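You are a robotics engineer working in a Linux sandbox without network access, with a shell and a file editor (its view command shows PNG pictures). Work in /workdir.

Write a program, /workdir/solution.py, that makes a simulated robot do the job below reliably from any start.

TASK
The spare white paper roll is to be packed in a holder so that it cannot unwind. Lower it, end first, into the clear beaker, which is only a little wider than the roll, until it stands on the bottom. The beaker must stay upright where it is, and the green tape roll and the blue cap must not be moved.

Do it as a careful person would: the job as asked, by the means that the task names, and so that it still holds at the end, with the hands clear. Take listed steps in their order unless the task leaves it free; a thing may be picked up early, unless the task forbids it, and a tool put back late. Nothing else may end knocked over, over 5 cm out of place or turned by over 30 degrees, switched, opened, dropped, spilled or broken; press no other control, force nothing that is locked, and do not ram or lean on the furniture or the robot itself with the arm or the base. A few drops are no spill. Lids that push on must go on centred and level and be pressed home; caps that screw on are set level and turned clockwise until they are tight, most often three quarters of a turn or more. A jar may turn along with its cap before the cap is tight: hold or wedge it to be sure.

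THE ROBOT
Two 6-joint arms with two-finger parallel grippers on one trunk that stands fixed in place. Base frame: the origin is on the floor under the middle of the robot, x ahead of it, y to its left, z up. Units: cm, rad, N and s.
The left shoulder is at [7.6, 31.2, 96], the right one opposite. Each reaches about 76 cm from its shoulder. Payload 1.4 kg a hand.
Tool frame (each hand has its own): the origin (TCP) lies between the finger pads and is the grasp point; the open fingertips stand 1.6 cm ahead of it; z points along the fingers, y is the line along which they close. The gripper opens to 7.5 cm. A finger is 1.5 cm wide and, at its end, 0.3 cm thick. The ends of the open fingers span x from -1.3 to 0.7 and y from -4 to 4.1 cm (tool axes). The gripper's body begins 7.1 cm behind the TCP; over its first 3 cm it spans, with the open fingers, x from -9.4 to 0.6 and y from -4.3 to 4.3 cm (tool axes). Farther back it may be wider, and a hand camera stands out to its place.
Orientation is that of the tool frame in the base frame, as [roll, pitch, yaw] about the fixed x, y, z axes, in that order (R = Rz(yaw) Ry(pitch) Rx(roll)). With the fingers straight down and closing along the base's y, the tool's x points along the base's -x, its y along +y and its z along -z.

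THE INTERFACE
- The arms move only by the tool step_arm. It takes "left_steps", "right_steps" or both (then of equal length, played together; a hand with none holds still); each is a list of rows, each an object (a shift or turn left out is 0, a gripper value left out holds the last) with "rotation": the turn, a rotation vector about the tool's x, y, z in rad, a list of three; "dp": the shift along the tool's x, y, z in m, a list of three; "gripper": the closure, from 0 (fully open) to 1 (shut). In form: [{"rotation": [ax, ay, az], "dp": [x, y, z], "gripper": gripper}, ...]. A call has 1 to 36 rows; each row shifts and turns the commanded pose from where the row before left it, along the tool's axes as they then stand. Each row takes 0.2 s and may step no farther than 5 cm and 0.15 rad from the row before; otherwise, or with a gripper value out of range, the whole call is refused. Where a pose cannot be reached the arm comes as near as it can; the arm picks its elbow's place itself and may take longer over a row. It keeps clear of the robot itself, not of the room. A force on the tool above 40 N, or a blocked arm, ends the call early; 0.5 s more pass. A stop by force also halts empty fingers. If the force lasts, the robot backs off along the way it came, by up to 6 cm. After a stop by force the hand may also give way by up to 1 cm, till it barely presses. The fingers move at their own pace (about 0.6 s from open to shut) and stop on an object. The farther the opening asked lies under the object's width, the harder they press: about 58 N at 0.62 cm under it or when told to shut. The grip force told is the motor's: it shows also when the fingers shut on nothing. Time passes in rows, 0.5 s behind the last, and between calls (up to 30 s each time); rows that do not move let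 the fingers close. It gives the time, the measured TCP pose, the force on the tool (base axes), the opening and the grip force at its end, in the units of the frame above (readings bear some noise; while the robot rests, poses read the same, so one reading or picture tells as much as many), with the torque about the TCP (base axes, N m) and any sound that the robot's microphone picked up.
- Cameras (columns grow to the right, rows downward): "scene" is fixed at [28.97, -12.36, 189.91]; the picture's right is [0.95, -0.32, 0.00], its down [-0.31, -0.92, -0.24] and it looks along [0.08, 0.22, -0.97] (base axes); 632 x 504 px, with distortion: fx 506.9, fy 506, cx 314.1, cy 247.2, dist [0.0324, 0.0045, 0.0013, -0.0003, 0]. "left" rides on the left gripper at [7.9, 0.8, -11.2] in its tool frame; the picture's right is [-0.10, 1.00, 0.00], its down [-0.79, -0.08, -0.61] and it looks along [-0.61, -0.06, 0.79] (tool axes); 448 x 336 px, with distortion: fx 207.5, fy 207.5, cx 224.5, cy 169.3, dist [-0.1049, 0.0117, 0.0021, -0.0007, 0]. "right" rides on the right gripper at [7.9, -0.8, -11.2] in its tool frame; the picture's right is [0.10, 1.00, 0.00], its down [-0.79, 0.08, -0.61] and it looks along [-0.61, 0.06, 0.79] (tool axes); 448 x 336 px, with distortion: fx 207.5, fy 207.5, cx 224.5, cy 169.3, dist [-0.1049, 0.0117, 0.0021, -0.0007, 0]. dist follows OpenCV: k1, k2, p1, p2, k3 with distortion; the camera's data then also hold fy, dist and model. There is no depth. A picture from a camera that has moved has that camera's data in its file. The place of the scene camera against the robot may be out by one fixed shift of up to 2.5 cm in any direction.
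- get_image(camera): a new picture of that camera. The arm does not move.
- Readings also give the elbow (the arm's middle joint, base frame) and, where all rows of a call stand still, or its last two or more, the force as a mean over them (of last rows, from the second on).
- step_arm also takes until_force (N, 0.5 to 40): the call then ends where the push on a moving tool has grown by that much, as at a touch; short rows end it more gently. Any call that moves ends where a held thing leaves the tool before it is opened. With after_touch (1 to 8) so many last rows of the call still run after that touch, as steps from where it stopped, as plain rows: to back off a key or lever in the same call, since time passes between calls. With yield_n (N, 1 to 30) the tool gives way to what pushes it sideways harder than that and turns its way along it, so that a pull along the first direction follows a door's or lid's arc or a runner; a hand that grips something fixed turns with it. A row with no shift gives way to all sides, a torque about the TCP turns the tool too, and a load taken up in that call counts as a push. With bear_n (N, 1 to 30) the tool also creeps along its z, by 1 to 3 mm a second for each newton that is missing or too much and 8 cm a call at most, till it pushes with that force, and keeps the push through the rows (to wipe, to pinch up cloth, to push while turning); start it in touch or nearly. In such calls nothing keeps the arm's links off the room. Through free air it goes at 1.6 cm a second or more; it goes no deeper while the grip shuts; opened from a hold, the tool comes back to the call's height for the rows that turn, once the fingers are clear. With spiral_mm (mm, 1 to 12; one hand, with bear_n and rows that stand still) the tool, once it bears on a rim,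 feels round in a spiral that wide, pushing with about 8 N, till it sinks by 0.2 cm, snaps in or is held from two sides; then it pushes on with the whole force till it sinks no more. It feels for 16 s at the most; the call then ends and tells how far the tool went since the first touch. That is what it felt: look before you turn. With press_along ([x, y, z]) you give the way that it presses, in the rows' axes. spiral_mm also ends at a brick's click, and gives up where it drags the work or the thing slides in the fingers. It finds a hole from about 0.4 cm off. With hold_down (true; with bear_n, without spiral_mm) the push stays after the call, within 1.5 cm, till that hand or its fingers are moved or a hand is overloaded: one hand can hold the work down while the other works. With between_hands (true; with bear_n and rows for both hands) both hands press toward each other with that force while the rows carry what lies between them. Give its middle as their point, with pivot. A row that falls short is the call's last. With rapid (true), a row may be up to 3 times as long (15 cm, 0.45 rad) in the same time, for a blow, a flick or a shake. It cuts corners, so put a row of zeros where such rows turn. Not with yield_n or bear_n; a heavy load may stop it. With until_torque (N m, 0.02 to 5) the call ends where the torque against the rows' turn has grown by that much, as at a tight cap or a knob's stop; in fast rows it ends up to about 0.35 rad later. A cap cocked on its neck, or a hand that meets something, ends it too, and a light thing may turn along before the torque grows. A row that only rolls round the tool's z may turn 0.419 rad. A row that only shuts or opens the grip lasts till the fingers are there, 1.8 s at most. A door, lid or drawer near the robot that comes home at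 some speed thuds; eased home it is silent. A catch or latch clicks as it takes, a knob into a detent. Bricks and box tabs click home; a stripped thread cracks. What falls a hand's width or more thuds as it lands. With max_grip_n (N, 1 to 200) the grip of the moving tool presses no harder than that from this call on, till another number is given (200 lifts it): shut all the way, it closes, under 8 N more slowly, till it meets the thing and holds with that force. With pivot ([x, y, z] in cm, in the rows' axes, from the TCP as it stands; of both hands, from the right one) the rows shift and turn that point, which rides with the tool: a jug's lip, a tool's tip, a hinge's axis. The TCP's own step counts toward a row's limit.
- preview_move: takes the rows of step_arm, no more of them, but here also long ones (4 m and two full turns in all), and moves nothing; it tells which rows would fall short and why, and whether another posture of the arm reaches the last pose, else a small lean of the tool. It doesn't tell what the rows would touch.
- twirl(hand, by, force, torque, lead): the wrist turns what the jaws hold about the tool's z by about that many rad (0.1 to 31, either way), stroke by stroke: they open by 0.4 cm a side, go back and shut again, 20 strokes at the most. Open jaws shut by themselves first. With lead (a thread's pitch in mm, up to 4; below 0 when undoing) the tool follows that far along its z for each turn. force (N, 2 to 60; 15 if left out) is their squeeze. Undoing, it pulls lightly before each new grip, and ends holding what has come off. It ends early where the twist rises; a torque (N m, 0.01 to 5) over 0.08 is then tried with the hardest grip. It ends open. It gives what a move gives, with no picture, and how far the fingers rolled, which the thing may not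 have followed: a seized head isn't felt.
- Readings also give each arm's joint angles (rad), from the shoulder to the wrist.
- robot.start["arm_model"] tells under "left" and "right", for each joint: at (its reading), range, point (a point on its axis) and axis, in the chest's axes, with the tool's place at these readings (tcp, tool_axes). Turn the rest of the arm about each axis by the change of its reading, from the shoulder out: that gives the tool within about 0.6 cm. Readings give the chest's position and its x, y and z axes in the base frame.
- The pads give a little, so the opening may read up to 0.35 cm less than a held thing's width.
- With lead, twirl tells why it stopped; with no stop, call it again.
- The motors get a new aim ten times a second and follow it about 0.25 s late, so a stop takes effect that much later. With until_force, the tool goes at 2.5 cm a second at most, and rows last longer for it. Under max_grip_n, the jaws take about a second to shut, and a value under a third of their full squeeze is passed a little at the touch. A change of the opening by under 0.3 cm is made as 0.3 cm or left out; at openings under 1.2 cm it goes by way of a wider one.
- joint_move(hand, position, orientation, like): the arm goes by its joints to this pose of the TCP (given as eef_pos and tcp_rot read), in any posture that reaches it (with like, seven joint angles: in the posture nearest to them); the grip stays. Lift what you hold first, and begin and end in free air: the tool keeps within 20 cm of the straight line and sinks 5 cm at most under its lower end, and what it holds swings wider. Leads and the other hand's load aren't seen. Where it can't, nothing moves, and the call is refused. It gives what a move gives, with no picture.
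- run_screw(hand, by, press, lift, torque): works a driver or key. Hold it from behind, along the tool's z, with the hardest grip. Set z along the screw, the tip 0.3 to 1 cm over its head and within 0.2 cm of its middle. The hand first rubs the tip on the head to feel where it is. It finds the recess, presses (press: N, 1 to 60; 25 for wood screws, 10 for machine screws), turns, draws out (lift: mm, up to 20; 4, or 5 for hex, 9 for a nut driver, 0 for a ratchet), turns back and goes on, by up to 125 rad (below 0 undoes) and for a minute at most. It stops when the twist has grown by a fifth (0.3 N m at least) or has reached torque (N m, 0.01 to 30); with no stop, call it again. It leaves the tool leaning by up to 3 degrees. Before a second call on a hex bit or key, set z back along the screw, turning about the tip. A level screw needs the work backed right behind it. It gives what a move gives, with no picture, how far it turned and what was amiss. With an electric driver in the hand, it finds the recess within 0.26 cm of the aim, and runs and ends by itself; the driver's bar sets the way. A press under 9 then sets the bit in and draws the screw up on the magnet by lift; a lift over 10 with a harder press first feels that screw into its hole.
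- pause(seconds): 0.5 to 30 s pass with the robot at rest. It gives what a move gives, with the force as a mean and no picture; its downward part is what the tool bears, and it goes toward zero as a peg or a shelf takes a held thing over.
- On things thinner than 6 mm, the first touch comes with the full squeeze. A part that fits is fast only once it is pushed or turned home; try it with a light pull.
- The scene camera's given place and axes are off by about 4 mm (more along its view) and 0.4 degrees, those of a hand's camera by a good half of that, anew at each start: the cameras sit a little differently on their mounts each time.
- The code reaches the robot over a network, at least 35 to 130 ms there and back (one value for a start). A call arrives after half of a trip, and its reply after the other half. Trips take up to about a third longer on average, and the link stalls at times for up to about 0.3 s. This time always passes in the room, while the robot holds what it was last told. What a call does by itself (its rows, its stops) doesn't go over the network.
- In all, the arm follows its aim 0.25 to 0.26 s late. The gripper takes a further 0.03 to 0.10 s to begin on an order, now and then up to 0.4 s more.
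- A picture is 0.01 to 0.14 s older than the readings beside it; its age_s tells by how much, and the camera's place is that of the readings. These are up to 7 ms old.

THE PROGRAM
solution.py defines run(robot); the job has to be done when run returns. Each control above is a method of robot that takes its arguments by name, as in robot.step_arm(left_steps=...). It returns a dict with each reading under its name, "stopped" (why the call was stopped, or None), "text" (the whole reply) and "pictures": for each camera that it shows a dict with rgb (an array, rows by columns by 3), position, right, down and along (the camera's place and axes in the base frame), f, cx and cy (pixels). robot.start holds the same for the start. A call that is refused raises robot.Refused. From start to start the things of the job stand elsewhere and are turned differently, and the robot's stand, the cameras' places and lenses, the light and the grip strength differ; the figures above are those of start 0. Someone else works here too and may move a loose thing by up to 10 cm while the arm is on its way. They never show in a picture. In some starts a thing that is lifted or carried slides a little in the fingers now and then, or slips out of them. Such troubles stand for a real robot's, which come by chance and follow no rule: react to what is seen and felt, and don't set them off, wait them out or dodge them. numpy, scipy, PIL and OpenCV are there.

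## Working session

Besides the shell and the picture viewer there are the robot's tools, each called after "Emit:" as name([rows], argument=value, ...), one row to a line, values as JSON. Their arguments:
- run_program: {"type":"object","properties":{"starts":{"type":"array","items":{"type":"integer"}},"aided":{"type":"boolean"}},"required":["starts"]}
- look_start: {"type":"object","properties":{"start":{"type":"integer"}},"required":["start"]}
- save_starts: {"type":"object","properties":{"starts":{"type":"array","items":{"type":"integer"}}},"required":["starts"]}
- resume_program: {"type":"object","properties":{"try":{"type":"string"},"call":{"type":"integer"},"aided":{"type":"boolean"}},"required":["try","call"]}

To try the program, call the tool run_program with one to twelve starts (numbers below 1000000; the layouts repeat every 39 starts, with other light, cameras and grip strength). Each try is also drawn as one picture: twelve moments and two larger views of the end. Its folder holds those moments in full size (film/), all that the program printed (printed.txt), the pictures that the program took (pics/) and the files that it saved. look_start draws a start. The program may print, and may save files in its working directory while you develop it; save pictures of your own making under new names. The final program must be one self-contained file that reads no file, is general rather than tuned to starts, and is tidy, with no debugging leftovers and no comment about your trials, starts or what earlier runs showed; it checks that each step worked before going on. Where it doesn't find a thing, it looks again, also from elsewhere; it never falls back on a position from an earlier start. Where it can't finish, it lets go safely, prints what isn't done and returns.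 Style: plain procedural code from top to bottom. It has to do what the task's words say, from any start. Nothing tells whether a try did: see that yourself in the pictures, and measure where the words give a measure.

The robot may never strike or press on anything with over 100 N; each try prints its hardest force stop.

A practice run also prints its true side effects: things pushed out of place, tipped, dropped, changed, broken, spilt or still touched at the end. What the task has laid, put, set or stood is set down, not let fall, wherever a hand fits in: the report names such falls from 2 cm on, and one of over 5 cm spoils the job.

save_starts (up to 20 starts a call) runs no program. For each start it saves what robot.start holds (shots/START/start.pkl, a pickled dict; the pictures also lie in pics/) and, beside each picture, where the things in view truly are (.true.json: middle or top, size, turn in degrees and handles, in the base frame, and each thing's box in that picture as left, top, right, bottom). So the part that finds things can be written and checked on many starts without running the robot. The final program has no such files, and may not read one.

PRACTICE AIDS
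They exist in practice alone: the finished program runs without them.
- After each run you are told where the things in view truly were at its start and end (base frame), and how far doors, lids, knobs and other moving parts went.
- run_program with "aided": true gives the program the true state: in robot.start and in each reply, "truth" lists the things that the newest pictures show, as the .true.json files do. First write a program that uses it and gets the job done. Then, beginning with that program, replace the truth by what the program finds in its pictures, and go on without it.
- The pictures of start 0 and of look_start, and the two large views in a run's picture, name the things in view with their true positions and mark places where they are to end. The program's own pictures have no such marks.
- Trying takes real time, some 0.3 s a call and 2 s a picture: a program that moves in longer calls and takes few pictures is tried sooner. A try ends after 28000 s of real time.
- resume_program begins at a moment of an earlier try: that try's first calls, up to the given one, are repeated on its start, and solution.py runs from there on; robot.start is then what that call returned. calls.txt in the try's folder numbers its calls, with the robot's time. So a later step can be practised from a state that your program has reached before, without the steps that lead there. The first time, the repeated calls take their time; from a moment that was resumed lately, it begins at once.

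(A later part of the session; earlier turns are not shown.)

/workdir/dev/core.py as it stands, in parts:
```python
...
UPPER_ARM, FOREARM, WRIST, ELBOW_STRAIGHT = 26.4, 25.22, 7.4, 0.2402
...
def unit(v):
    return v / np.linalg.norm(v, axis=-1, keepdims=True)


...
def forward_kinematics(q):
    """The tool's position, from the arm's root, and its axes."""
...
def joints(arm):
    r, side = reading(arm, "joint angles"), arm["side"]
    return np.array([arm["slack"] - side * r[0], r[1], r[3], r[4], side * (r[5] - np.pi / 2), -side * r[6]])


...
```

```bash
cd /workdir; cat runs/017_start20/printed.txt | sed 's/eef-fk[^t]*//; s/elb.*//'; tail -20 runs/017_start20/calls.txt
```

```text
el 1.60 aim [ 0.61  1.6  -0.71] q [ 0.639  1.597 -0.668] dq 0.000 read [ 69.78 -11.37 100.04] true-read [-1.68 -0.03  2.06] tilt 174 
el 1.20 aim [ 0.81  1.2  -0.51] q [ 0.805  1.222 -0.492] dq 0.000 read [ 74.74  -9.95 103.  ] true-read [-1.84  0.05  2.  ] tilt 172 
el 0.90 aim [ 0.96  0.9  -0.36] q [ 0.948  0.93  -0.342] dq 0.000 read [ 77.56  -9.14 103.79] true-read [-1.96  0.04  2.01] tilt 172 
el 0.70 aim [ 1.06  0.7  -0.25] q [ 1.058  0.705 -0.229] dq 0.000 read [ 79.11  -8.73 104.29] true-read [-2.11  0.03  1.81] tilt 172 
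el 0.55 aim [ 1.13  0.55 -0.18] q [ 1.117  0.583 -0.164] dq 0.000 read [ 79.67  -8.57 104.45] true-read [-2.27 -0.03  1.75] tilt 172 
el 0.45 aim [ 1.18  0.45 -0.13] q [ 1.194  0.438 -0.082] dq 0.000 read [ 80.14  -8.43 103.92] true-read [-2.64 -0.17  1.68] tilt 173 
el 0.38 aim [ 1.21  0.38 -0.09] q [ 1.23   0.389 -0.054] dq 0.000 read [ 80.31  -8.38 102.97] true-read [-3.01 -0.22  1.43] tilt 174 
el 0.30 aim [ 1.25  0.3  -0.05] q [ 1.248  0.368 -0.045] dq 0.000 read [ 80.4   -8.35 102.44] true-read [-3.2  -0.35  1.46] tilt 175 
el 0.38 aim [ 1.21  0.38 -0.09] q [ 1.234  0.4   -0.065] dq 0.000 read [ 80.38  -8.36 102.39] true-read [-3.18 -0.34  1.51] tilt 174 
el 0.45 aim [ 1.18  0.45 -0.13] q [ 1.168  0.492 -0.12 ] dq 0.000 read [ 80.06  -8.45 104.12] true-read [-2.76 -0.15  1.88] tilt 172 
el 0.55 aim [ 1.13  0.55 -0.18] q [ 1.127  0.578 -0.162] dq 0.000 read [ 79.75  -8.54 103.9 ] true-read [-2.35 -0.06  1.8 ] tilt 173 
el 0.70 aim [ 1.06  0.7  -0.25] q [ 1.082  0.695 -0.22 ] dq 0.000 read [ 79.28  -8.68 102.79] true-read [-1.98 -0.02  1.81] tilt 174 
el 0.90 aim [ 0.96  0.9  -0.36] q [ 0.984  0.904 -0.319] dq 0.000 read [ 77.87  -9.09 101.9 ] true-read [-1.77  0.09  1.9 ] tilt 174 
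el 0.90 dz 6 aim [ 0.92  0.9  -0.36] q [ 0.948  0.904 -0.323] dq 0.000 read [ 77.67  -9.23 104.63] true-read [-1.87  0.03  1.87] tilt 172 
el 0.90 dz 4 aim [ 0.94  0.9  -0.36] q [ 0.948  0.909 -0.328] dq 0.000 read [ 77.66  -9.23 104.5 ] true-read [-1.86  0.03  2.  ] tilt 172 
el 0.90 dz 3 aim [ 0.96  0.9  -0.36] q [ 0.951  0.908 -0.326] dq 0.000 read [ 77.68  -9.22 104.28] true-read [-1.88  0.02  1.92] tilt 172 
el 0.90 dz 2 aim [ 0.97  0.9  -0.36] q [ 0.965  0.906 -0.325] dq 0.000 read [ 77.79  -9.18 103.34] true-read [-1.89 -0.02  1.96] tilt 173 
el 0.90 dz 3 aim [ 0.96  0.9  -0.36] q [ 0.965  0.906 -0.325] dq 0.000 read [ 77.79  -9.2  103.34] true-read [-1.89 -0.    1.76] tilt 173 
el 0.90 dz 4 aim [ 0.94  0.9  -0.36] q [ 0.965  0.906 -0.326] dq 0.000 read [ 77.8   -9.19 103.37] true-read [-1.9  -0.01  1.83] tilt 173 
el 0.90 dz 5 aim [ 0.93  0.9  -0.36] q [ 0.958  0.908 -0.328] dq 0.000 read [ 77.75  -9.21 103.82] true-read [-1.85  0.01  1.78] tilt 173 
el 0.90 dz 6 aim [ 0.92  0.9  -0.36] q [ 0.948  0.909 -0.33 ] dq 0.000 read [ 77.67  -9.23 104.55] true-read [-1.87 -0.07  1.95] tilt 172 
el 0.42 dz 6 aim [ 1.15  0.42 -0.11] q [ 1.168  0.422 -0.068] dq 0.000 read [ 79.87  -8.6  106.32] true-read [-2.47 -0.2   6.18] tilt 167 
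el 0.42 dz 4 aim [ 1.18  0.42 -0.11] q [ 1.173  0.461 -0.105] dq 0.000 read [ 80.1   -8.57 104.93] true-read [-2.7  -0.23  1.67] tilt 172 
el 0.42 dz 3 aim [ 1.19  0.42 -0.11] q [ 1.194  0.436 -0.087] dq 0.000 read [ 80.19  -8.5  104.15] true-read [-2.79 -0.3   1.55] tilt 173 
el 0.42 dz 2 aim [ 1.21  0.42 -0.11] q [ 1.19   0.478 -0.11 ] dq 0.000 read [ 80.21  -8.5  102.92] true-read [-2.81 -0.3   1.48] tilt 174 
el 0.42 dz 3 aim [ 1.19  0.42 -0.11] q [ 1.189  0.478 -0.108] dq 0.000 read [ 80.19  -8.5  102.94] true-read [-2.89 -0.3   1.76] tilt 174 
el 0.42 dz 4 aim [ 1.18  0.42 -0.11] q [ 1.185  0.442 -0.084] dq 0.000 read [ 80.1   -8.53 104.45] true-read [-2.9  -0.37  1.65] tilt 173 
el 0.42 dz 5 aim [ 1.17  0.42 -0.11] q [ 1.175  0.436 -0.082] dq 0.000 read [ 80.    -8.56 105.45] true-read [-2.8  -0.34  1.65] tilt 172 
el 0.42 dz 6 aim [ 1.15  0.42 -0.11] q [ 1.15   0.447 -0.093] dq 0.000 read [ 79.81  -8.61 107.05] true-read [-2.61 -0.29  1.65] tilt 171 
125 326.6 s step_arm
126 326.6 s get_image
127 329.4 s step_arm
128 329.4 s get_image
129 332.2 s step_arm
130 332.2 s get_image
131 335.0 s step_arm
132 335.1 s get_image
133 337.8 s step_arm
134 337.9 s get_image
135 340.6 s step_arm
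136 340.7 s get_image
137 343.5 s step_arm
138 343.5 s get_image
139 346.3 s step_arm
140 346.3 s get_image
141 349.1 s step_arm
142 349.1 s get_image
143 351.9 s step_arm
144 351.9 s get_image
```

```bash
cd /workdir/dev; cat > q19.py <<'E'
import sys,pickle,glob,re; sys.path.insert(0,'.')
from core import *
np.set_printoptions(precision=2, suppress=True, linewidth=220)
D={}
for r in sorted(glob.glob('../runs/01[456]_*')):
    L=pickle.load(open(r+'/log.pkl','rb'))
    for i,e in enumerate(L[:42]):
        if e.get('q') is None or e.get('true') is None: continue
        key=(int(r.split('start')[1]),e['cam'])
        if e['held'] is not None and e['kind'] in('roll_score','none'):
            c=e['held'][0] if e['kind']=='none' else e['fit'][0]
            if np.linalg.norm(c)<5 and (e['kind']=='none' or e['fit'][2]>1): D.setdefault(key,[]).append((e['q'],c,None,e['true'],e['pos'],'h'))
            continue
        if e['kind']=='roll_score':
            if abs(e['true'][2]-92.85)>.1 or e['fit'][2]<1.5: continue
        elif e['kind']!='beaker_score' or e['fit'][2]<.9 or (r[8:],i) in (('015_start25',5),('015_start35',5),('014_start20',5),('014_start7',16),('015_start10',5)): continue
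        D.setdefault(key,[]).append((e['q'],e['fit'][0],e['fit'][1],e['true'],e['pos'],e['kind'][0]))
def startq(s,name):
    st=pickle.load(open(f'../shots/{s}/start.pkl','rb')); return joints({"reply":st,"name":name,"side":1 if name=='left' else -1,"slack":0})
def pose(x,q,mode,lam=1.5):
    p,A=forward_kinematics(q+x[:6]); p=p+x[6:]
    if mode:
        b=q[2]-ELBOW_STRAIGHT; el=q[1]+b/2; u=np.array([np.sin(el)*np.cos(q[0]),np.sin(el)*np.sin(q[0]),np.cos(el)]); r=x[6:]@u; sg=25.8*np.sin(b/2)
        e=-r*sg/(sg*sg+lam*lam); p=p+u*(51.6*(np.cos((b+e)/2)-np.cos(b/2))-r)
    return p,A
def fit(k,S,spread,mode):
    root=np.array([6.,30*(1 if k[1]=='left' else -1),96])
    def mis(x,raw=False):
        parts=[x/spread]; R=[]
        for q,c,a,t,cam,_ in S:
            p,A=pose(x,q,mode); off,ray=A.T@(t-p-root)-c,c-cam; d,al=np.linalg.norm(ray),off@unit(ray)
            if a is None: parts.append(np.arcsinh(off/.15)); R.append([np.linalg.norm(off),0,0,0]); continue
            pp=((off-al*unit(ray))/(0.06+0.003*d),[al/(0.0006*d*d)],(A@a)[:2]/.02)
            parts+=[np.arcsinh(z) for z in pp]; R.append([np.linalg.norm(off-al*unit(ray)),al,*np.degrees((A@a)[:2])])
        return np.array(R) if raw else np.concatenate(parts)
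    r=least_squares(mis,np.zeros(9),x_scale='jac'); return r.x,mis(r.x,True),r.cost
if __name__=="__main__":
  T=np.zeros(4); O=[]
  for k,S in D.items():
    if len(S)<5: continue
    cs=[fit(k,S,np.array(sp),m) for sp,m in (([.05,.1,.1,.1,.1,.1,.01,.01,.01],0),([.001,.001,.001,.1,.1,.1,3,3,1],0),([.001,.001,.001,.1,.1,.1,3,3,1],1),([.01,.01,.01,.1,.1,.1,3,3,1],1))]
    x,R,c=cs[3]; q0=startq(*k); T+=[z[2] for z in cs]
    d=[forward_kinematics(q+x[:6])[0]-forward_kinematics(q)[0]+x[6:] for q in (q0,np.array([0,.14,2.06,.94,0,0]))]; O.append(np.r_[np.degrees(x[:6]),x[6:],d[0],d[1]])
    print(k,len(S),'cost',np.array([z[2] for z in cs]),np.degrees(x[:6]),x[6:],'rms',np.sqrt((R**2).mean(0)),'sw %.1f'%q0[0],'d0',*d)
  print(T); print(np.mean(O,0)); print(np.std(O,0))
E
python3 q19.py
```

```text
(0, 'left') 11 cost [8.74 6.34 6.34 6.21] [-0.21  0.06 -0.01  0.67  1.73  3.95] [-0.13 -0.72  0.33] rms [0.1  0.12 0.55 0.54] sw 0.6 d0 [-0.57 -0.24  0.45] [-0.4  -0.01  0.38]
(1, 'left') 22 cost [16.98 14.61 14.62 14.24] [ 0.11  0.3  -0.01  0.18 -1.88  2.05] [-0.09  0.58  0.3 ] rms [0.16 0.11 0.45 0.34] sw 0.0 d0 [-0.2   0.23  0.2 ] [-0.2   0.23  0.2 ]
(1, 'right') 20 cost [19.89 18.48 20.11 18.73] [ 0.04  0.55  0.15  1.29 -0.31 -3.68] [0.34 0.07 0.26] rms [0.29 0.07 0.75 0.57] sw -0.0 d0 [-0.34 -0.27  0.02] [-0.35 -0.28  0.11]
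(10, 'left') 24 cost [16.9  16.58 16.47 14.58] [ 0.08  0.51 -0.35  1.66 -0.29  3.04] [ 0.24 -0.13  0.24] rms [0.13 0.09 0.37 0.6 ] sw 0.6 d0 [-0.15 -0.24  0.27] [-0.31  0.05  0.3 ]
(14, 'left') 18 cost [10.89  9.17  9.22  8.4 ] [-0.26  0.05 -0.3  -0.1   1.52 -0.9 ] [-0.52 -0.15  0.17] rms [0.14 0.21 0.32 0.23] sw -0.2 d0 [-0.25  0.06  0.22] [-0.3   0.11  0.24]
(14, 'right') 16 cost [14.59 18.76 15.98 13.11] [ 0.5   0.49  0.28  1.54 -0.04 -1.82] [ 0.53 -0.37  0.52] rms [0.18 0.09 0.44 0.26] sw 0.0 d0 [-0.34 -0.32  0.37] [-0.34 -0.31  0.37]
(20, 'left') 33 cost [59.69 39.47 38.65 37.27] [ 0.2   0.36 -0.58  0.83 -3.08 -1.6 ] [-0.04  1.07  0.07] rms [0.41 0.14 0.36 0.33] sw -0.2 d0 [-0.24  0.16  0.26] [-0.09  0.13  0.22]
(20, 'right') 24 cost [91.96 42.33 32.35 27.38] [ 0.42  0.47  0.19 -4.57 -0.7  -1.73] [-2.08 -0.18  0.75] rms [0.33 0.09 1.15 0.29] sw 0.0 d0 [-0.33 -0.32  0.19] [-0.33 -0.32  0.22]
(27, 'left') 19 cost [17.41 16.69 14.73 11.84] [-0.57  0.48  0.01  3.06  2.9  -2.2 ] [ 0.78 -0.22  0.16] rms [0.12 0.09 0.48 0.6 ] sw 0.6 d0 [-0.52 -0.59  0.36] [-0.55  0.22  0.26]
(28, 'left') 18 cost [11.54 13.58 13.19 11.98] [-0.25  0.25 -0.23  1.24  0.86  0.16] [ 0.22 -0.01  0.17] rms [0.19 0.12 0.39 0.14] sw 0.0 d0 [-0.2   0.14  0.26] [-0.2   0.14  0.25]
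(28, 'right') 15 cost [10.35 16.38 14.51 11.38] [ 0.09  0.75 -0.    0.94 -0.18 -2.91] [0.04 0.06 0.33] rms [0.15 0.15 0.57 0.14] sw -0.0 d0 [-0.45 -0.17  0.12] [-0.45 -0.17  0.11]
(3, 'left') 18 cost [11.4  12.01 11.56  9.34] [-0.17  0.59 -0.07  1.95  0.24  1.48] [0.42 0.1  0.33] rms [0.16 0.05 0.42 0.35] sw 0.6 d0 [-0.14 -0.21  0.28] [-0.42  0.21  0.3 ]
(3, 'right') 14 cost [47.18 23.8  21.08 18.67] [ 0.38  0.42  0.07 -3.19  1.38 -2.98] [-1.38 -0.74  0.63] rms [0.33 0.11 0.47 0.4 ] sw 0.2 d0 [-0.26 -0.17  0.23] [-0.12 -0.39  0.22]
(6, 'left') 8 cost [7.85 5.64 5.62 5.6 ] [-0.01  0.02 -0.1  -0.21 -1.46 -2.19] [-0.44  0.71  0.16] rms [0.31 0.03 0.18 0.2 ] sw 0.6 d0 [-0.08  0.28  0.11] [-0.29  0.12  0.17]
(6, 'right') 7 cost [6.91 6.28 6.31 5.72] [ 0.33  0.29  0.19 -1.48 -0.99 -0.66] [-0.71 -0.06  0.25] rms [0.17 0.12 0.42 0.48] sw 0.2 d0 [-0.22 -0.16 -0.05] [-0.23 -0.25 -0.04]
(7, 'left') 20 cost [16.13 15.54 15.53 15.13] [-0.03  0.34 -0.03  0.59 -0.33  1.82] [-0.18  0.04  0.39] rms [0.13 0.14 0.74 0.58] sw -0.0 d0 [-0.46  0.07  0.32] [-0.46  0.07  0.31]
(7, 'right') 15 cost [35.27 17.92 18.31 16.33] [ 0.36  0.81  0.09 -4.72 -0.64  2.22] [-2.16 -0.53  0.97] rms [0.15 0.06 0.68 1.32] sw 0.0 d0 [-0.33 -0.32  0.16] [-0.33 -0.38  0.31]
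(8, 'left') 11 cost [14.35  6.66  6.59  6.07] [-0.2   0.24 -0.17  2.9   0.79  2.  ] [ 0.83 -0.17  0.02] rms [0.12 0.08 0.48 0.5 ] sw 0.6 d0 [-0.15 -0.56  0.24] [-0.31  0.12  0.24]
(9, 'left') 8 cost [9.39 5.24 5.1  4.92] [-0.04  0.27  0.02  4.53  0.76 -0.61] [ 1.64 -0.04 -0.01] rms [0.15 0.02 0.4  0.45] sw -0.0 d0 [-0.29  0.13  0.29] [-0.29  0.12  0.31]
(9, 'right') 7 cost [8.02 4.9  5.6  5.47] [-0.08  0.23  0.07  5.27  0.72  0.34] [ 2.27 -0.91 -0.18] rms [0.12 0.07 0.62 0.9 ] sw 0.2 d0 [ 0.02 -1.17  0.2 ] [ 0.01 -0.71  0.22]
(25, 'left') 13 cost [11.09  9.48  9.48  8.78] [ 0.22  0.19  0.21  1.43 -0.87  1.92] [0.35 0.14 0.07] rms [0.13 0.12 0.49 0.53] sw 0.6 d0 [-0.09 -0.23 -0.02] [-0.4   0.13  0.05]
(35, 'left') 12 cost [8.71 7.57 7.7  7.49] [ 0.22 -0.01  0.15  1.15  0.15  5.38] [ 0.17 -0.47  0.15] rms [0.14 0.06 0.55 0.25] sw 0.6 d0 [-0.33 -0.27  0.18] [-0.38  0.08  0.2 ]
(12, 'left') 10 cost [5.25 5.71 5.72 5.18] [ 0.31  0.03 -0.03  1.82 -1.01 -1.77] [0.42 0.22 0.14] rms [0.12 0.17 0.46 0.48] sw -0.2 d0 [-0.34  0.06  0.31] [-0.33 -0.08  0.3 ]
(12, 'right') 9 cost [6.74 8.22 8.11 7.  ] [-0.26  0.39  0.23  1.38  2.45 -2.24] [ 0.35 -0.63  0.01] rms [0.16 0.05 0.73 0.35] sw -0.0 d0 [-0.41 -0.2  -0.11] [-0.41 -0.2  -0.1 ]
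(22, 'left') 10 cost [6.39 7.23 7.06 6.68] [-0.23  0.18 -0.07  0.85  0.51  1.53] [ 0.09 -0.1   0.39] rms [0.16 0.14 0.34 0.45] sw 0.0 d0 [-0.24  0.07  0.41] [-0.24  0.07  0.41]
(22, 'right') 9 cost [11.92 15.39  9.94  9.62] [0.07 0.11 0.33 3.49 0.46 5.07] [ 1.47 -0.92  0.14] rms [0.14 0.21 0.82 0.36] sw -0.0 d0 [-0.18 -0.36  0.29] [-0.18 -0.37  0.31]
[485.54 363.97 339.87 307.13]
[ 0.04  0.32  0.    0.87  0.1   0.22  0.09 -0.13  0.26 -0.27 -0.18  0.21 -0.3  -0.06  0.23]
[0.26 0.21 0.2  2.31 1.29 2.5  0.96 0.46 0.24 0.14 0.3  0.13 0.12 0.24 0.12]
```

```bash
cd /workdir; ls; ls dev; wc -l dev/core.py; cat dev/core.py | sed -n 1,420p
```

```text
dev
pics
runs
shots
solution.py
start0
X.pkl
b.png
b1.py
b2.py
b3.py
b4.py
b5.py
b6.py
b7.py
bench.py
build.sh
core.py
core_v1.py
core_v2.py
core_v3.py
crops.py
e1.py
e2.py
e3.py
e4.py
e5.py
e6.py
e7.py
f1.py
f2.py
f3.py
f4.py
geo.py
ho.py
j1.py
k2.py
k3.py
k4.py
kin.py
lib.py
m.png
m2.png
mont.py
q1.py
q10.py
q11.py
q12.py
q13.py
q14.py
q15.py
q16.py
q17.py
q18.py
q19.py
q2.py
q3.py
q4.py
q5.py
q6.py
q7.py
q8.py
q9.py
r.png
ref0.pkl
ref1.pkl
rep.sh
show.py
sight.pkl
survey.pkl
t_hand.py
t_scene.py
t_view.py
vis.py
wrap.py
wrap_v1.py
wrap_v2.py
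x1.py
848 dev/core.py
"""Lower the paper roll, end first, into the beaker.

Lengths are in cm, the hand's pitch (below level) in degrees, joint angles in rad.
"""
import cv2
import numpy as np
from scipy.optimize import least_squares
from scipy.spatial.transform import Rotation

UP = np.array([0.0, 0.0, 1.0])

# The things of the job.
BENCH_Z = 90.0
ROLL_R, ROLL_H = 2.75, 5.7
RIM_R, WALL_R, RIM_Z, FLOOR_Z = 3.42, 3.45, BENCH_Z + 9.5, BENCH_Z + 0.4

# The arm: link lengths, joint limits and the angle by which friction holds each joint back.
UPPER_ARM, FOREARM, WRIST, ELBOW_STRAIGHT = 26.4, 25.22, 7.4, 0.2402
WRIST_TO_TCP = np.array([4.4, 0.0, 16.63])
LOWEST = np.array([-2.0, -1.53, 0.3, -1.53, -1.53, -2.05])
HIGHEST = np.array([2.0, 2.05, 3.05, 1.53, 1.53, 2.05])
FRICTION = np.array([5, 11, 5.5, 5, 4, 5]) / 1000
CLOSE_ENOUGH = np.array([1.5, 1.2, 2, 3, 5, 8]) / 1000
SWING_PLAY = 0.0027
# How far the true joint angles may lie from their readings, and the arm's root from where the scene camera has it.
# With the hand pointing down, these errors turn it but shift it by a few millimetres only.
ERROR_SPREAD = np.array([0.02, 0.045, 0.055, 0.055, 0.045, 0.055, 1.5, 1.5, 0.5])
HAND_DOWN, HAND_DOWN_SPREAD = np.array([0, 0.15, 2.05, 0.95, 0, 0]), 0.45

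# The hand, in the tool frame: the fingertips' corner, an open finger's outline, and balls round its parts.
TIP = np.array([0.55, 0.0, 1.6])
FINGER_EDGES = [[(0.55, 4.13, 1.4), (0.83, 4.34, -1.2), (1.02, 4.85, -3.0), (1.18, 5.33, -4.6)],
                [(-0.94, 3.75, 1.2), (-3.2, 3.75, -2.0)]]
FINGER_UNDERSIDE = np.array([TIP, (0.8, 0.0, -0.8)])
HAND_BALLS = np.array([(0, y * s, z, r) for s in (-1, 1) for y, z, r in
                       ((3.9, 1, 0.8), (4.2, -2, 1.3), (4.8, -5.5, 1.6), (2, -8, 1.5))]
                      + [(5, 0, -14, 2), (-4.4, 0, -19, 4), (8.3, 0, -12, 2.2)])

# The fingers don't fit into the beaker beside the roll, so they hold it by its very end and stop just over the rim.
END_GRIP, RIM_GAP = 1.2, 0.1
CARRYING_GRIPS = [(50, 2.5, 0.2), (45, 2.5, 0.2), (41, 2.2, 0.2), (37, 1.7, 0.2), (32, 1.7, 0.2), (26, 1.5, 0.2)]
PASSING_GRIP = (42, 2.2, 0.2)
# Where the left hand passes the roll on: its centre, its free end, the taker's direction and the giver's turn round it.
FACE_TO_FACE = (53, -10, 117), (0.27, -0.82, -0.5), (0.49, 0.57, -0.66), 0
CROSSWISE = (52, 24, 113), (0.12, -0.97, 0.22), (0.94, 0.19, 0.29), 105
CLEAR_Z = RIM_Z + 3
BLURS = (2.2, 1.2, 0.6)
ATTEMPTS = 8


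def unit(v):
    return v / np.linalg.norm(v, axis=-1, keepdims=True)


def turn(axis, degrees):
    return Rotation.from_rotvec(axis * np.radians(degrees)).as_matrix()


def basis(axis, forward):
    """Columns: forward (made square to the axis), left and the axis."""
    left = unit(np.cross(axis, forward))
    return np.column_stack([np.cross(left, axis), left, axis])


# ---------------------------------------------------------------- pictures

def make_view(picture):
    rgb = picture["rgb"].astype(np.float32)
    return {"images": {blur: cv2.GaussianBlur(rgb, (0, 0), blur) for blur in BLURS},
            "clear": np.ones(rgb.shape[:2], np.float32),
            "position": np.array(picture["position"], float),
            "axes": np.array([picture["right"], picture["down"], picture["along"]], float),
            "focal": np.array([picture["f"], picture.get("fy", picture["f"])]),
            "centre": np.array([picture["cx"], picture["cy"]]),
            "dist": [float(k) for k in picture.get("dist", np.zeros(5))]}


def project(view, points):
    p = ((points - view["position"]) @ view["axes"].T).astype(np.float32)
    depth = np.maximum(p[..., 2], 0.1)
    x, y = np.clip(p[..., 0] / depth, -3, 3), np.clip(p[..., 1] / depth, -3, 3)
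    k1, k2, p1, p2, k3 = view["dist"]
    r2 = x * x + y * y
    k = 1 + r2 * (k1 + r2 * (k2 + r2 * k3))
    u = x * k + 2 * p1 * x * y + p2 * (r2 + 2 * x * x)
    v = y * k + p1 * (r2 + 2 * y * y) + 2 * p2 * x * y
    return (np.stack([u, v], -1) * view["focal"] + view["centre"]).astype(np.float32)


def colours(view, blur, pixels):
    return cv2.remap(view["images"][blur], pixels, None, cv2.INTER_LINEAR, borderMode=cv2.BORDER_REPLICATE)


def across(view, blur, lines, reach):
    """The colours on and to either side of each piece of the lines, and whether that piece is in sight."""
    pixels = project(view, lines)
    middle, along = (pixels[:, 1:] + pixels[:, :-1]) / 2, pixels[:, 1:] - pixels[:, :-1]
    normal = along[..., ::-1] * np.float32([reach, -reach]) / (np.linalg.norm(along, axis=-1, keepdims=True) + 1e-6)
    seen = cv2.remap(view["clear"], middle, None, cv2.INTER_LINEAR)
    return [colours(view, blur, spot) for spot in (middle - normal, middle, middle + normal)], seen


def strength(contrast):
    return np.log1p(np.maximum(contrast, 0) / 8)


def difference(a, b):
    return np.sqrt(((a - b) ** 2).mean(-1))


def edge(view, blur, lines):
    """How well each line runs along an edge of the picture."""
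    (a, _, b), seen = across(view, blur, lines, blur + 0.3)
    return (strength(difference(a, b)) * seen).mean(1)


def facing_camera(view, centres, axes):
    """Directions toward and across the line of sight, square to each axis, and the camera's rise and distance."""
    to_camera = view["position"] - centres
    rise = (to_camera * axes).sum(-1, keepdims=True)
    flat = to_camera - rise * axes + 1e-6
    return unit(flat), np.cross(axes, unit(flat)), rise, np.linalg.norm(flat, axis=-1, keepdims=True)


def ring(centres, near, side, radius, angles):
    angles = angles[..., None]
    return centres[:, None] + radius * (np.cos(angles) * near[:, None] + np.sin(angles) * side[:, None])


def roll_score(view, blur, centres, axes):
    """How much the picture looks like the roll at each of these poses."""
    near, side, rise, away = facing_camera(view, centres, axes)
    axes = np.where(rise < 0, -axes, axes)
    top, foot = centres + axes * ROLL_H / 2, centres - axes * ROLL_H / 2
    half, t = np.arccos(np.minimum(ROLL_R / away, 0.999)), np.linspace(-1, 1, 17)
    top_near, foot_near = (ring(end, near, side, ROLL_R, half * t) for end in (top, foot))
    top_far = ring(top, near, side, ROLL_R, np.pi + (np.pi - half) * t)
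    s = np.linspace(0, 1, 17)[:, None]
    sides = [top_near[:, k, None] * s + foot_near[:, k, None] * (1 - s) for k in (0, -1)]
    facing = np.sin(np.arctan2(np.abs(rise) - ROLL_H / 2, away))[:, 0]
    face, wall = np.clip(facing / 0.1, 0, 1), np.clip((1 - facing ** 2) / 0.3, 0.1, 1)
    outline = (edge(view, blur, top_near) + face * edge(view, blur, top_far) + edge(view, blur, foot_near)
               + wall * sum(edge(view, blur, line) for line in sides)) / (2 + face + 2 * wall)

    # Its wall is plain and pale.
    s = np.linspace(0.15, 0.85, 7)[:, None, None]
    grid = top_near[:, None, 3:-3:2] * s + foot_near[:, None, 3:-3:2] * (1 - s)
    c = colours(view, blur, project(view, grid.reshape(len(centres), -1, 3))).reshape(grid.shape)
    rough = strength(difference(2 * c[:, 1:-1], c[:, 2:] + c[:, :-2]) - 6).mean((1, 2))
    tint = (1 - c.min(-1) / (c.max(-1) + 10)).mean((1, 2))

    # Its end is white round a dark core.
    angles = np.linspace(0, 2 * np.pi, 10, endpoint=False)[None]
    paper = colours(view, blur, project(view, ring(top, near, side, 1.8, angles))).min((1, 2))
    core = colours(view, blur, project(view, top[:, None])).mean((1, 2))
    hole = np.clip(1 - core / (paper + 10), 0, 0.6) * np.clip(facing / 0.4, 0, 1)
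    return outline + 1.5 * hole - wall * (0.6 * rough + 2 * np.maximum(tint - 0.35, 0))


def beaker_score(view, blur, centres, axes):
    """How much the picture looks like the beaker with its rim, a dark line, at each of these poses."""
    near, side, rise, away = facing_camera(view, centres, axes)
    rim = ring(centres, near, side, RIM_R, np.linspace(-np.pi, np.pi, 49)[None])
    (a, on, b), seen = across(view, blur, rim, 1.2 + 1.3 * blur)
    dark = np.minimum(a.mean(-1), b.mean(-1)) - on.mean(-1)
    line = strength(dark) + 0.5 * strength(np.minimum(difference(a, on), difference(b, on)))
    ends = ring(centres, near, side, WALL_R, np.arccos(np.minimum(WALL_R / away, 0.999)) * [-1, 1])
    down = np.linspace(0.8, 8.5, 17)[:, None] * axes[:, None]
    wall = np.clip((0.7 - np.sin(np.arctan2(rise, away))[:, 0] ** 2) / 0.4, 0, 1)
    return ((line * seen + 0.5 * (1 - seen)).mean(1)
            + 0.25 * wall * sum(edge(view, blur, ends[:, k, None] - down) for k in (0, 1)))


def best_fit(score, spread, tries):
    """The numbers within about +-spread that score best, found on ever sharper pictures, and their score."""
    rng = np.random.default_rng(0)
    spread = np.array(spread, float)

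    def rated(blur, x):
        return score(blur, x) - 0.05 * ((x / spread) ** 2).sum(1) - (np.abs(x) > 1.3 * spread).any(1)

    x = np.zeros((1, len(spread)))
    for blur, width, size, rounds in zip(BLURS, (np.inf, 0.7, 0.25), (200, 100, 60), (10, 20, 35)):
        scatter = rng.triangular(-1.3, 0, 1.3, (tries, len(spread))) * np.minimum(spread, width)
        x = np.vstack([x, x[rng.integers(len(x), size=tries)] + scatter])
        s = np.concatenate([rated(blur, part) for part in np.array_split(x, len(x) // 2000 + 1)])
        keep = np.argsort(-s)[:size]
        x, s = x[keep], s[keep]
        for _ in range(rounds):
            lead = np.argsort(-s)[rng.integers(size // 3, size=size)]
            a, b = rng.integers(size, size=(2, size))
            pull, stride = rng.uniform(0, 0.8, (size, 1)), rng.uniform(0.1, 0.7, (size, 1))
            trial = x + pull * (x[lead] - x) + stride * (x[a] - x[b])
            t = rated(blur, trial)
            x[t > s], s[t > s] = trial[t > s], t[t > s]
    return x[s.argmax()], s.max()


def fit_pose(score, view, centre, axis, shift, lean, tries=3000):
    """The centre, axis and score of the best fit near the given pose."""
    leans = basis(axis, UP + [0.01, 0.0, 0.0]).T[:2]

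    def poses(x):
        return centre + x[:, :3], unit(axis + x[:, 3:] @ leans)

    spread = [*np.broadcast_to(shift, 3), *np.broadcast_to(lean, 2)]
    x, best = best_fit(lambda blur, x: score(view, blur, *poses(x)), spread, tries)
    centres, axes = poses(x[None])
    return centres[0], axes[0], best


def scan_bench(kind, view, doubt):
    """The centre, axis and score of the best fit anywhere on the bench, for a camera placed with this much doubt."""
    x, y = np.meshgrid(np.arange(35, 95, kind["step"]), np.arange(-40, 56, kind["step"]))
    spots = np.column_stack([x.ravel(), y.ravel(), np.full(x.size, kind["z"])])
    parts = np.array_split(spots, len(spots) // 2000 + 1)
    s = np.array([np.concatenate([kind["score"](view, BLURS[1], part, np.tile(axis, (len(part), 1))) for part in parts])
                  for axis in kind["axes"]])
    fits = []
    for _ in range(4):
        k, i = np.unravel_index(s.argmax(), s.shape)
        s[:, np.linalg.norm(spots - spots[i], axis=1) < 4] = -np.inf
        lean = [0.05 * doubt, 0.05 * doubt + 0.3 * (len(kind["axes"]) > 1)]
        fits.append(fit_pose(kind["score"], view, spots[i], kind["axes"][k], np.add([0.8, 0.8, 0], doubt), lean, 1000))
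    return max(fits, key=lambda fit: fit[2])


def clutter(view, spots):
    """How far from plain the bench looks within 4 cm of these spots."""
    disc = [(x, y, 0) for x in np.linspace(-4, 4, 15) for y in np.linspace(-4, 4, 15) if np.hypot(x, y) <= 4]
    c = colours(view, BLURS[1], project(view, np.array(spots)[:, None] * [1, 1, 0] + (BENCH_Z + 1) * UP + disc))
    return difference(c, np.median(c, axis=1, keepdims=True)).max() / (np.median(c) + 20)


def hide_roll(view, centre, axis):
    """Take what the roll covers out of sight."""
    forward, left, _ = basis(axis, view["axes"][0]).T
    ends = centre + np.outer([-0.5, 0.5], axis * ROLL_H)
    points = ring(ends, forward[None], left[None], ROLL_R, np.linspace(0, 2 * np.pi, 40)[None])
    cv2.fillConvexPoly(view["clear"], cv2.convexHull(project(view, points).reshape(-1, 2).round().astype(np.int32)), 0)
    view["clear"] = cv2.erode(view["clear"], np.ones((5, 5)))


# ---------------------------------------------------------------- the arm

def forward_kinematics(q):
    """The tool's position, from the arm's root, and its axes."""
    fore, hand = q[1] + q[2] - ELBOW_STRAIGHT, q[1] + q[2] + q[3]
    out = 2 + UPPER_ARM * np.sin(q[1]) + FOREARM * np.sin(fore) + WRIST * np.sin(hand)
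    up = UPPER_ARM * np.cos(q[1]) + FOREARM * np.cos(fore) + WRIST * np.cos(hand)
    axes = (Rotation.from_euler("ZY", [q[0], hand]) * Rotation.from_euler("XZ", [-q[4], q[5]])).as_matrix()
    return [out * np.cos(q[0]), out * np.sin(q[0]), up] + axes @ WRIST_TO_TCP, axes


def inverse_kinematics(position, axes):
    """The joint angles for such a pose; out of reach, the elbow comes out straight."""
    wrist = position - axes @ WRIST_TO_TCP
    swing = np.arctan2(wrist[1], wrist[0])
    local = Rotation.from_euler("z", -swing).as_matrix() @ axes
    hand = np.pi / 2 + np.arctan2(-local[2, 2], local[0, 2])
    under = np.array([np.cos(hand), 0, -np.sin(hand)])
    out, up = np.hypot(wrist[0], wrist[1]) - 2 - WRIST * np.sin(hand), wrist[2] - WRIST * np.cos(hand)
    bend = np.arccos(np.clip((out ** 2 + up ** 2 - UPPER_ARM ** 2 - FOREARM ** 2) / (2 * UPPER_ARM * FOREARM), -1, 1))
    shoulder = np.arctan2(out, up) - np.arctan2(FOREARM * np.sin(bend), UPPER_ARM + FOREARM * np.cos(bend))
    elbow = bend + ELBOW_STRAIGHT
    return np.array([swing, shoulder, elbow, hand - shoulder - elbow, np.arcsin(np.clip(local[1, 2], -1, 1)),
                     np.arctan2(-under @ local[:, 1], under @ local[:, 0])])


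def pose_at(arm, q):
    """The tool's true pose at these joint readings."""
    position, axes = forward_kinematics(q + arm["errors"][:6])
    return arm["root"] + arm["errors"][6:] + position, axes


def joints_for(arm, position, axes):
    return inverse_kinematics(position - arm["root"] - arm["errors"][6:], axes) - arm["errors"][:6]


def joint_room(arm, position, axes):
    q = joints_for(arm, position, axes)
    return min((q - LOWEST).min(), (HIGHEST - q).min())


def reachable(arm, position, axes):
    return joint_room(arm, position, axes) > 0.08


def outward(arm, point):
    return unit((point - arm["root"] - arm["errors"][6:]) * [1, 1, 0])


def reading(arm, name):
    return np.array(arm["reply"][f"{arm['name']}_{name}"], float)


def joints(arm):
    r, side = reading(arm, "joint angles"), arm["side"]
    return np.array([arm["slack"] - side * r[0], r[1], r[3], r[4], side * (r[5] - np.pi / 2), -side * r[6]])


def tool_pose(arm):
    return pose_at(arm, joints(arm))


def to_tool(arm, centre, axis):
    position, axes = tool_pose(arm)
    return axes.T @ (centre - position), axes.T @ axis


def from_tool(arm, centre, axis):
    position, axes = tool_pose(arm)
    return position + axes @ centre, axes @ axis


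def lowest_point(arm, position, axes):
    """The height of the lowest part of the hand or of the roll in it."""
    balls = np.vstack([HAND_BALLS, [*arm["held"][0], 3.5]]) if arm["held"] else HAND_BALLS
    return position[2] + (balls[:, :3] @ axes[2] - balls[:, 3]).min()


def play(arm, rows):
    for first in range(0, len(rows), 36):
        before = joints(arm)[0]
        arm["reply"] = arm["robot"].step_arm(**{arm["name"] + "_steps": rows[first:first + 36]})
        arm["slack"] = np.clip(arm["slack"] + before - joints(arm)[0], -SWING_PLAY, SWING_PLAY)
        if arm["reply"]["stopped"]:
            arm["aim"] = joints(arm)
            raise RuntimeError(f"the {arm['name']} arm was stopped: {arm['reply']['stopped']}")


def move_joints(arm, goal):
    """Go smoothly to these joint angles, aiming past them by the present sag and by each joint's friction."""
    way = np.sign(goal - joints(arm)) * (np.abs(goal - joints(arm)) > CLOSE_ENOUGH)
    aim = np.clip(np.where(way, goal + arm["sag"] + way * FRICTION, arm["aim"]), LOWEST, HIGHEST)
    change = aim - arm["aim"]
    size = np.abs(change) @ [42, 36, 26, 18, 18, 18]
    t = np.linspace(0, 1, 3 + int(max(np.sqrt(size), 0.6 * size)))
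    path = [forward_kinematics(arm["aim"] + change * share) for share in t * t * (3 - 2 * t)]
    rows = [{"dp": (a.T @ (q - p) / 100).tolist(), "rotation": Rotation.from_matrix(a.T @ b).as_rotvec().tolist()}
            for (p, a), (q, b) in zip(path, path[1:])]
    arm["aim"] = aim
    play(arm, rows)
    missed = aim - way * FRICTION - arm["sag"] - joints(arm)
    # A nearly straight elbow hardly moves the tool, so its misses say nothing about the sag.
    missed -= np.clip((0.9 - goal[2]) / 0.3, 0, 1) * missed[2] * np.array([0, -0.49, 1, -0.51, 0, 0])
    arm["sag"] = np.clip(arm["sag"] + 0.6 * np.abs(way) * missed, -0.06, 0.06)


def move(arm, position, axes):
    move_joints(arm, joints_for(arm, position, axes))


def travel(arm, position, axes):
    """Go a long way, keeping well over the things on the bench."""
    middle = (joints(arm) + joints_for(arm, position, axes)) / 2
    while lowest_point(arm, *pose_at(arm, middle)) < CLEAR_Z + 3:
        middle[1] -= 0.02
    move_joints(arm, middle)
    move(arm, position, axes)


def settle(arm, position, axes, within):
    """Move, and correct until the hand is there; give up soon if something holds it off."""
    for allowed in (np.inf, 1.2, 0.8, 0.6, 0.5, 0.35):
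        move(arm, position, axes)
        missed = (np.abs(tool_pose(arm)[0] - position) - within).max()
        if missed < 0:
            return
        if missed > allowed:
            raise RuntimeError(f"the {arm['name']} hand doesn't get to its place")


def rise_clear(arm):
    """Raise the arm at its shoulder until the hand and its load are over the things on the bench."""
    q = joints(arm)
    while lowest_point(arm, *pose_at(arm, q)) < CLEAR_Z:
        q[1] -= 0.01
    move_joints(arm, q)


def set_opening(arm, width):
    play(arm, [{"gripper": float(np.clip(1 - width / 7.5, 0, 1))}, {}])


def hand_axes(axis, forward, pitch):
    """The tool's axes when it points forward, pitched down from the plane square to the axis."""
    return basis(axis, forward) @ turn(np.array([0.0, 1.0, 0.0]), 90 + pitch)


def rest(arm):
    out = np.array([28, 10 * arm["side"], 0])
    travel(arm, arm["root"] + out + 18 * UP, hand_axes(UP, unit(out), 55))


def take_aim(arm):
    """Make the arm's aim known, by sending it to where it is."""
    position, angles = reading(arm, "eef_pos"), reading(arm, "tcp_rot")
    arm["reply"] = arm["robot"].joint_move(hand=arm["name"], position=position.tolist(), orientation=angles.tolist(),
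                                           like=reading(arm, "joint angles").tolist())
    arm["aim"] = inverse_kinematics(position - arm["root"], Rotation.from_euler("xyz", angles).as_matrix())
    arm["sag"] = np.zeros(6)


def wake(robot, name, side):
    """Raise an arm clear of the bench and return what is known about it."""
    arm = {"robot": robot, "name": name, "side": side, "root": np.array([6.0, 30.0 * side, 96.0]),
           "reply": robot.start, "errors": np.zeros(9), "sightings": [], "slack": 0.0, "held": None}
    position, axes = tool_pose(arm)
    view = make_view(robot.start["pictures"][name])
    arm["camera"] = axes.T @ (view["position"] - position), view["axes"] @ axes
    rise = max(100.5 - position[2], 0)
    count = int(rise / 2.5) + 1
    play(arm, [{"dp": (axes.T @ UP * rise / count / 100).tolist(), "gripper": 0}] * count)
    take_aim(arm)
    move(arm, position * [1, 1, 0] + 113 * UP, hand_axes(UP, outward(arm, position), 60))
    rest(arm)
    calibrate_camera(arm)
    return arm
```

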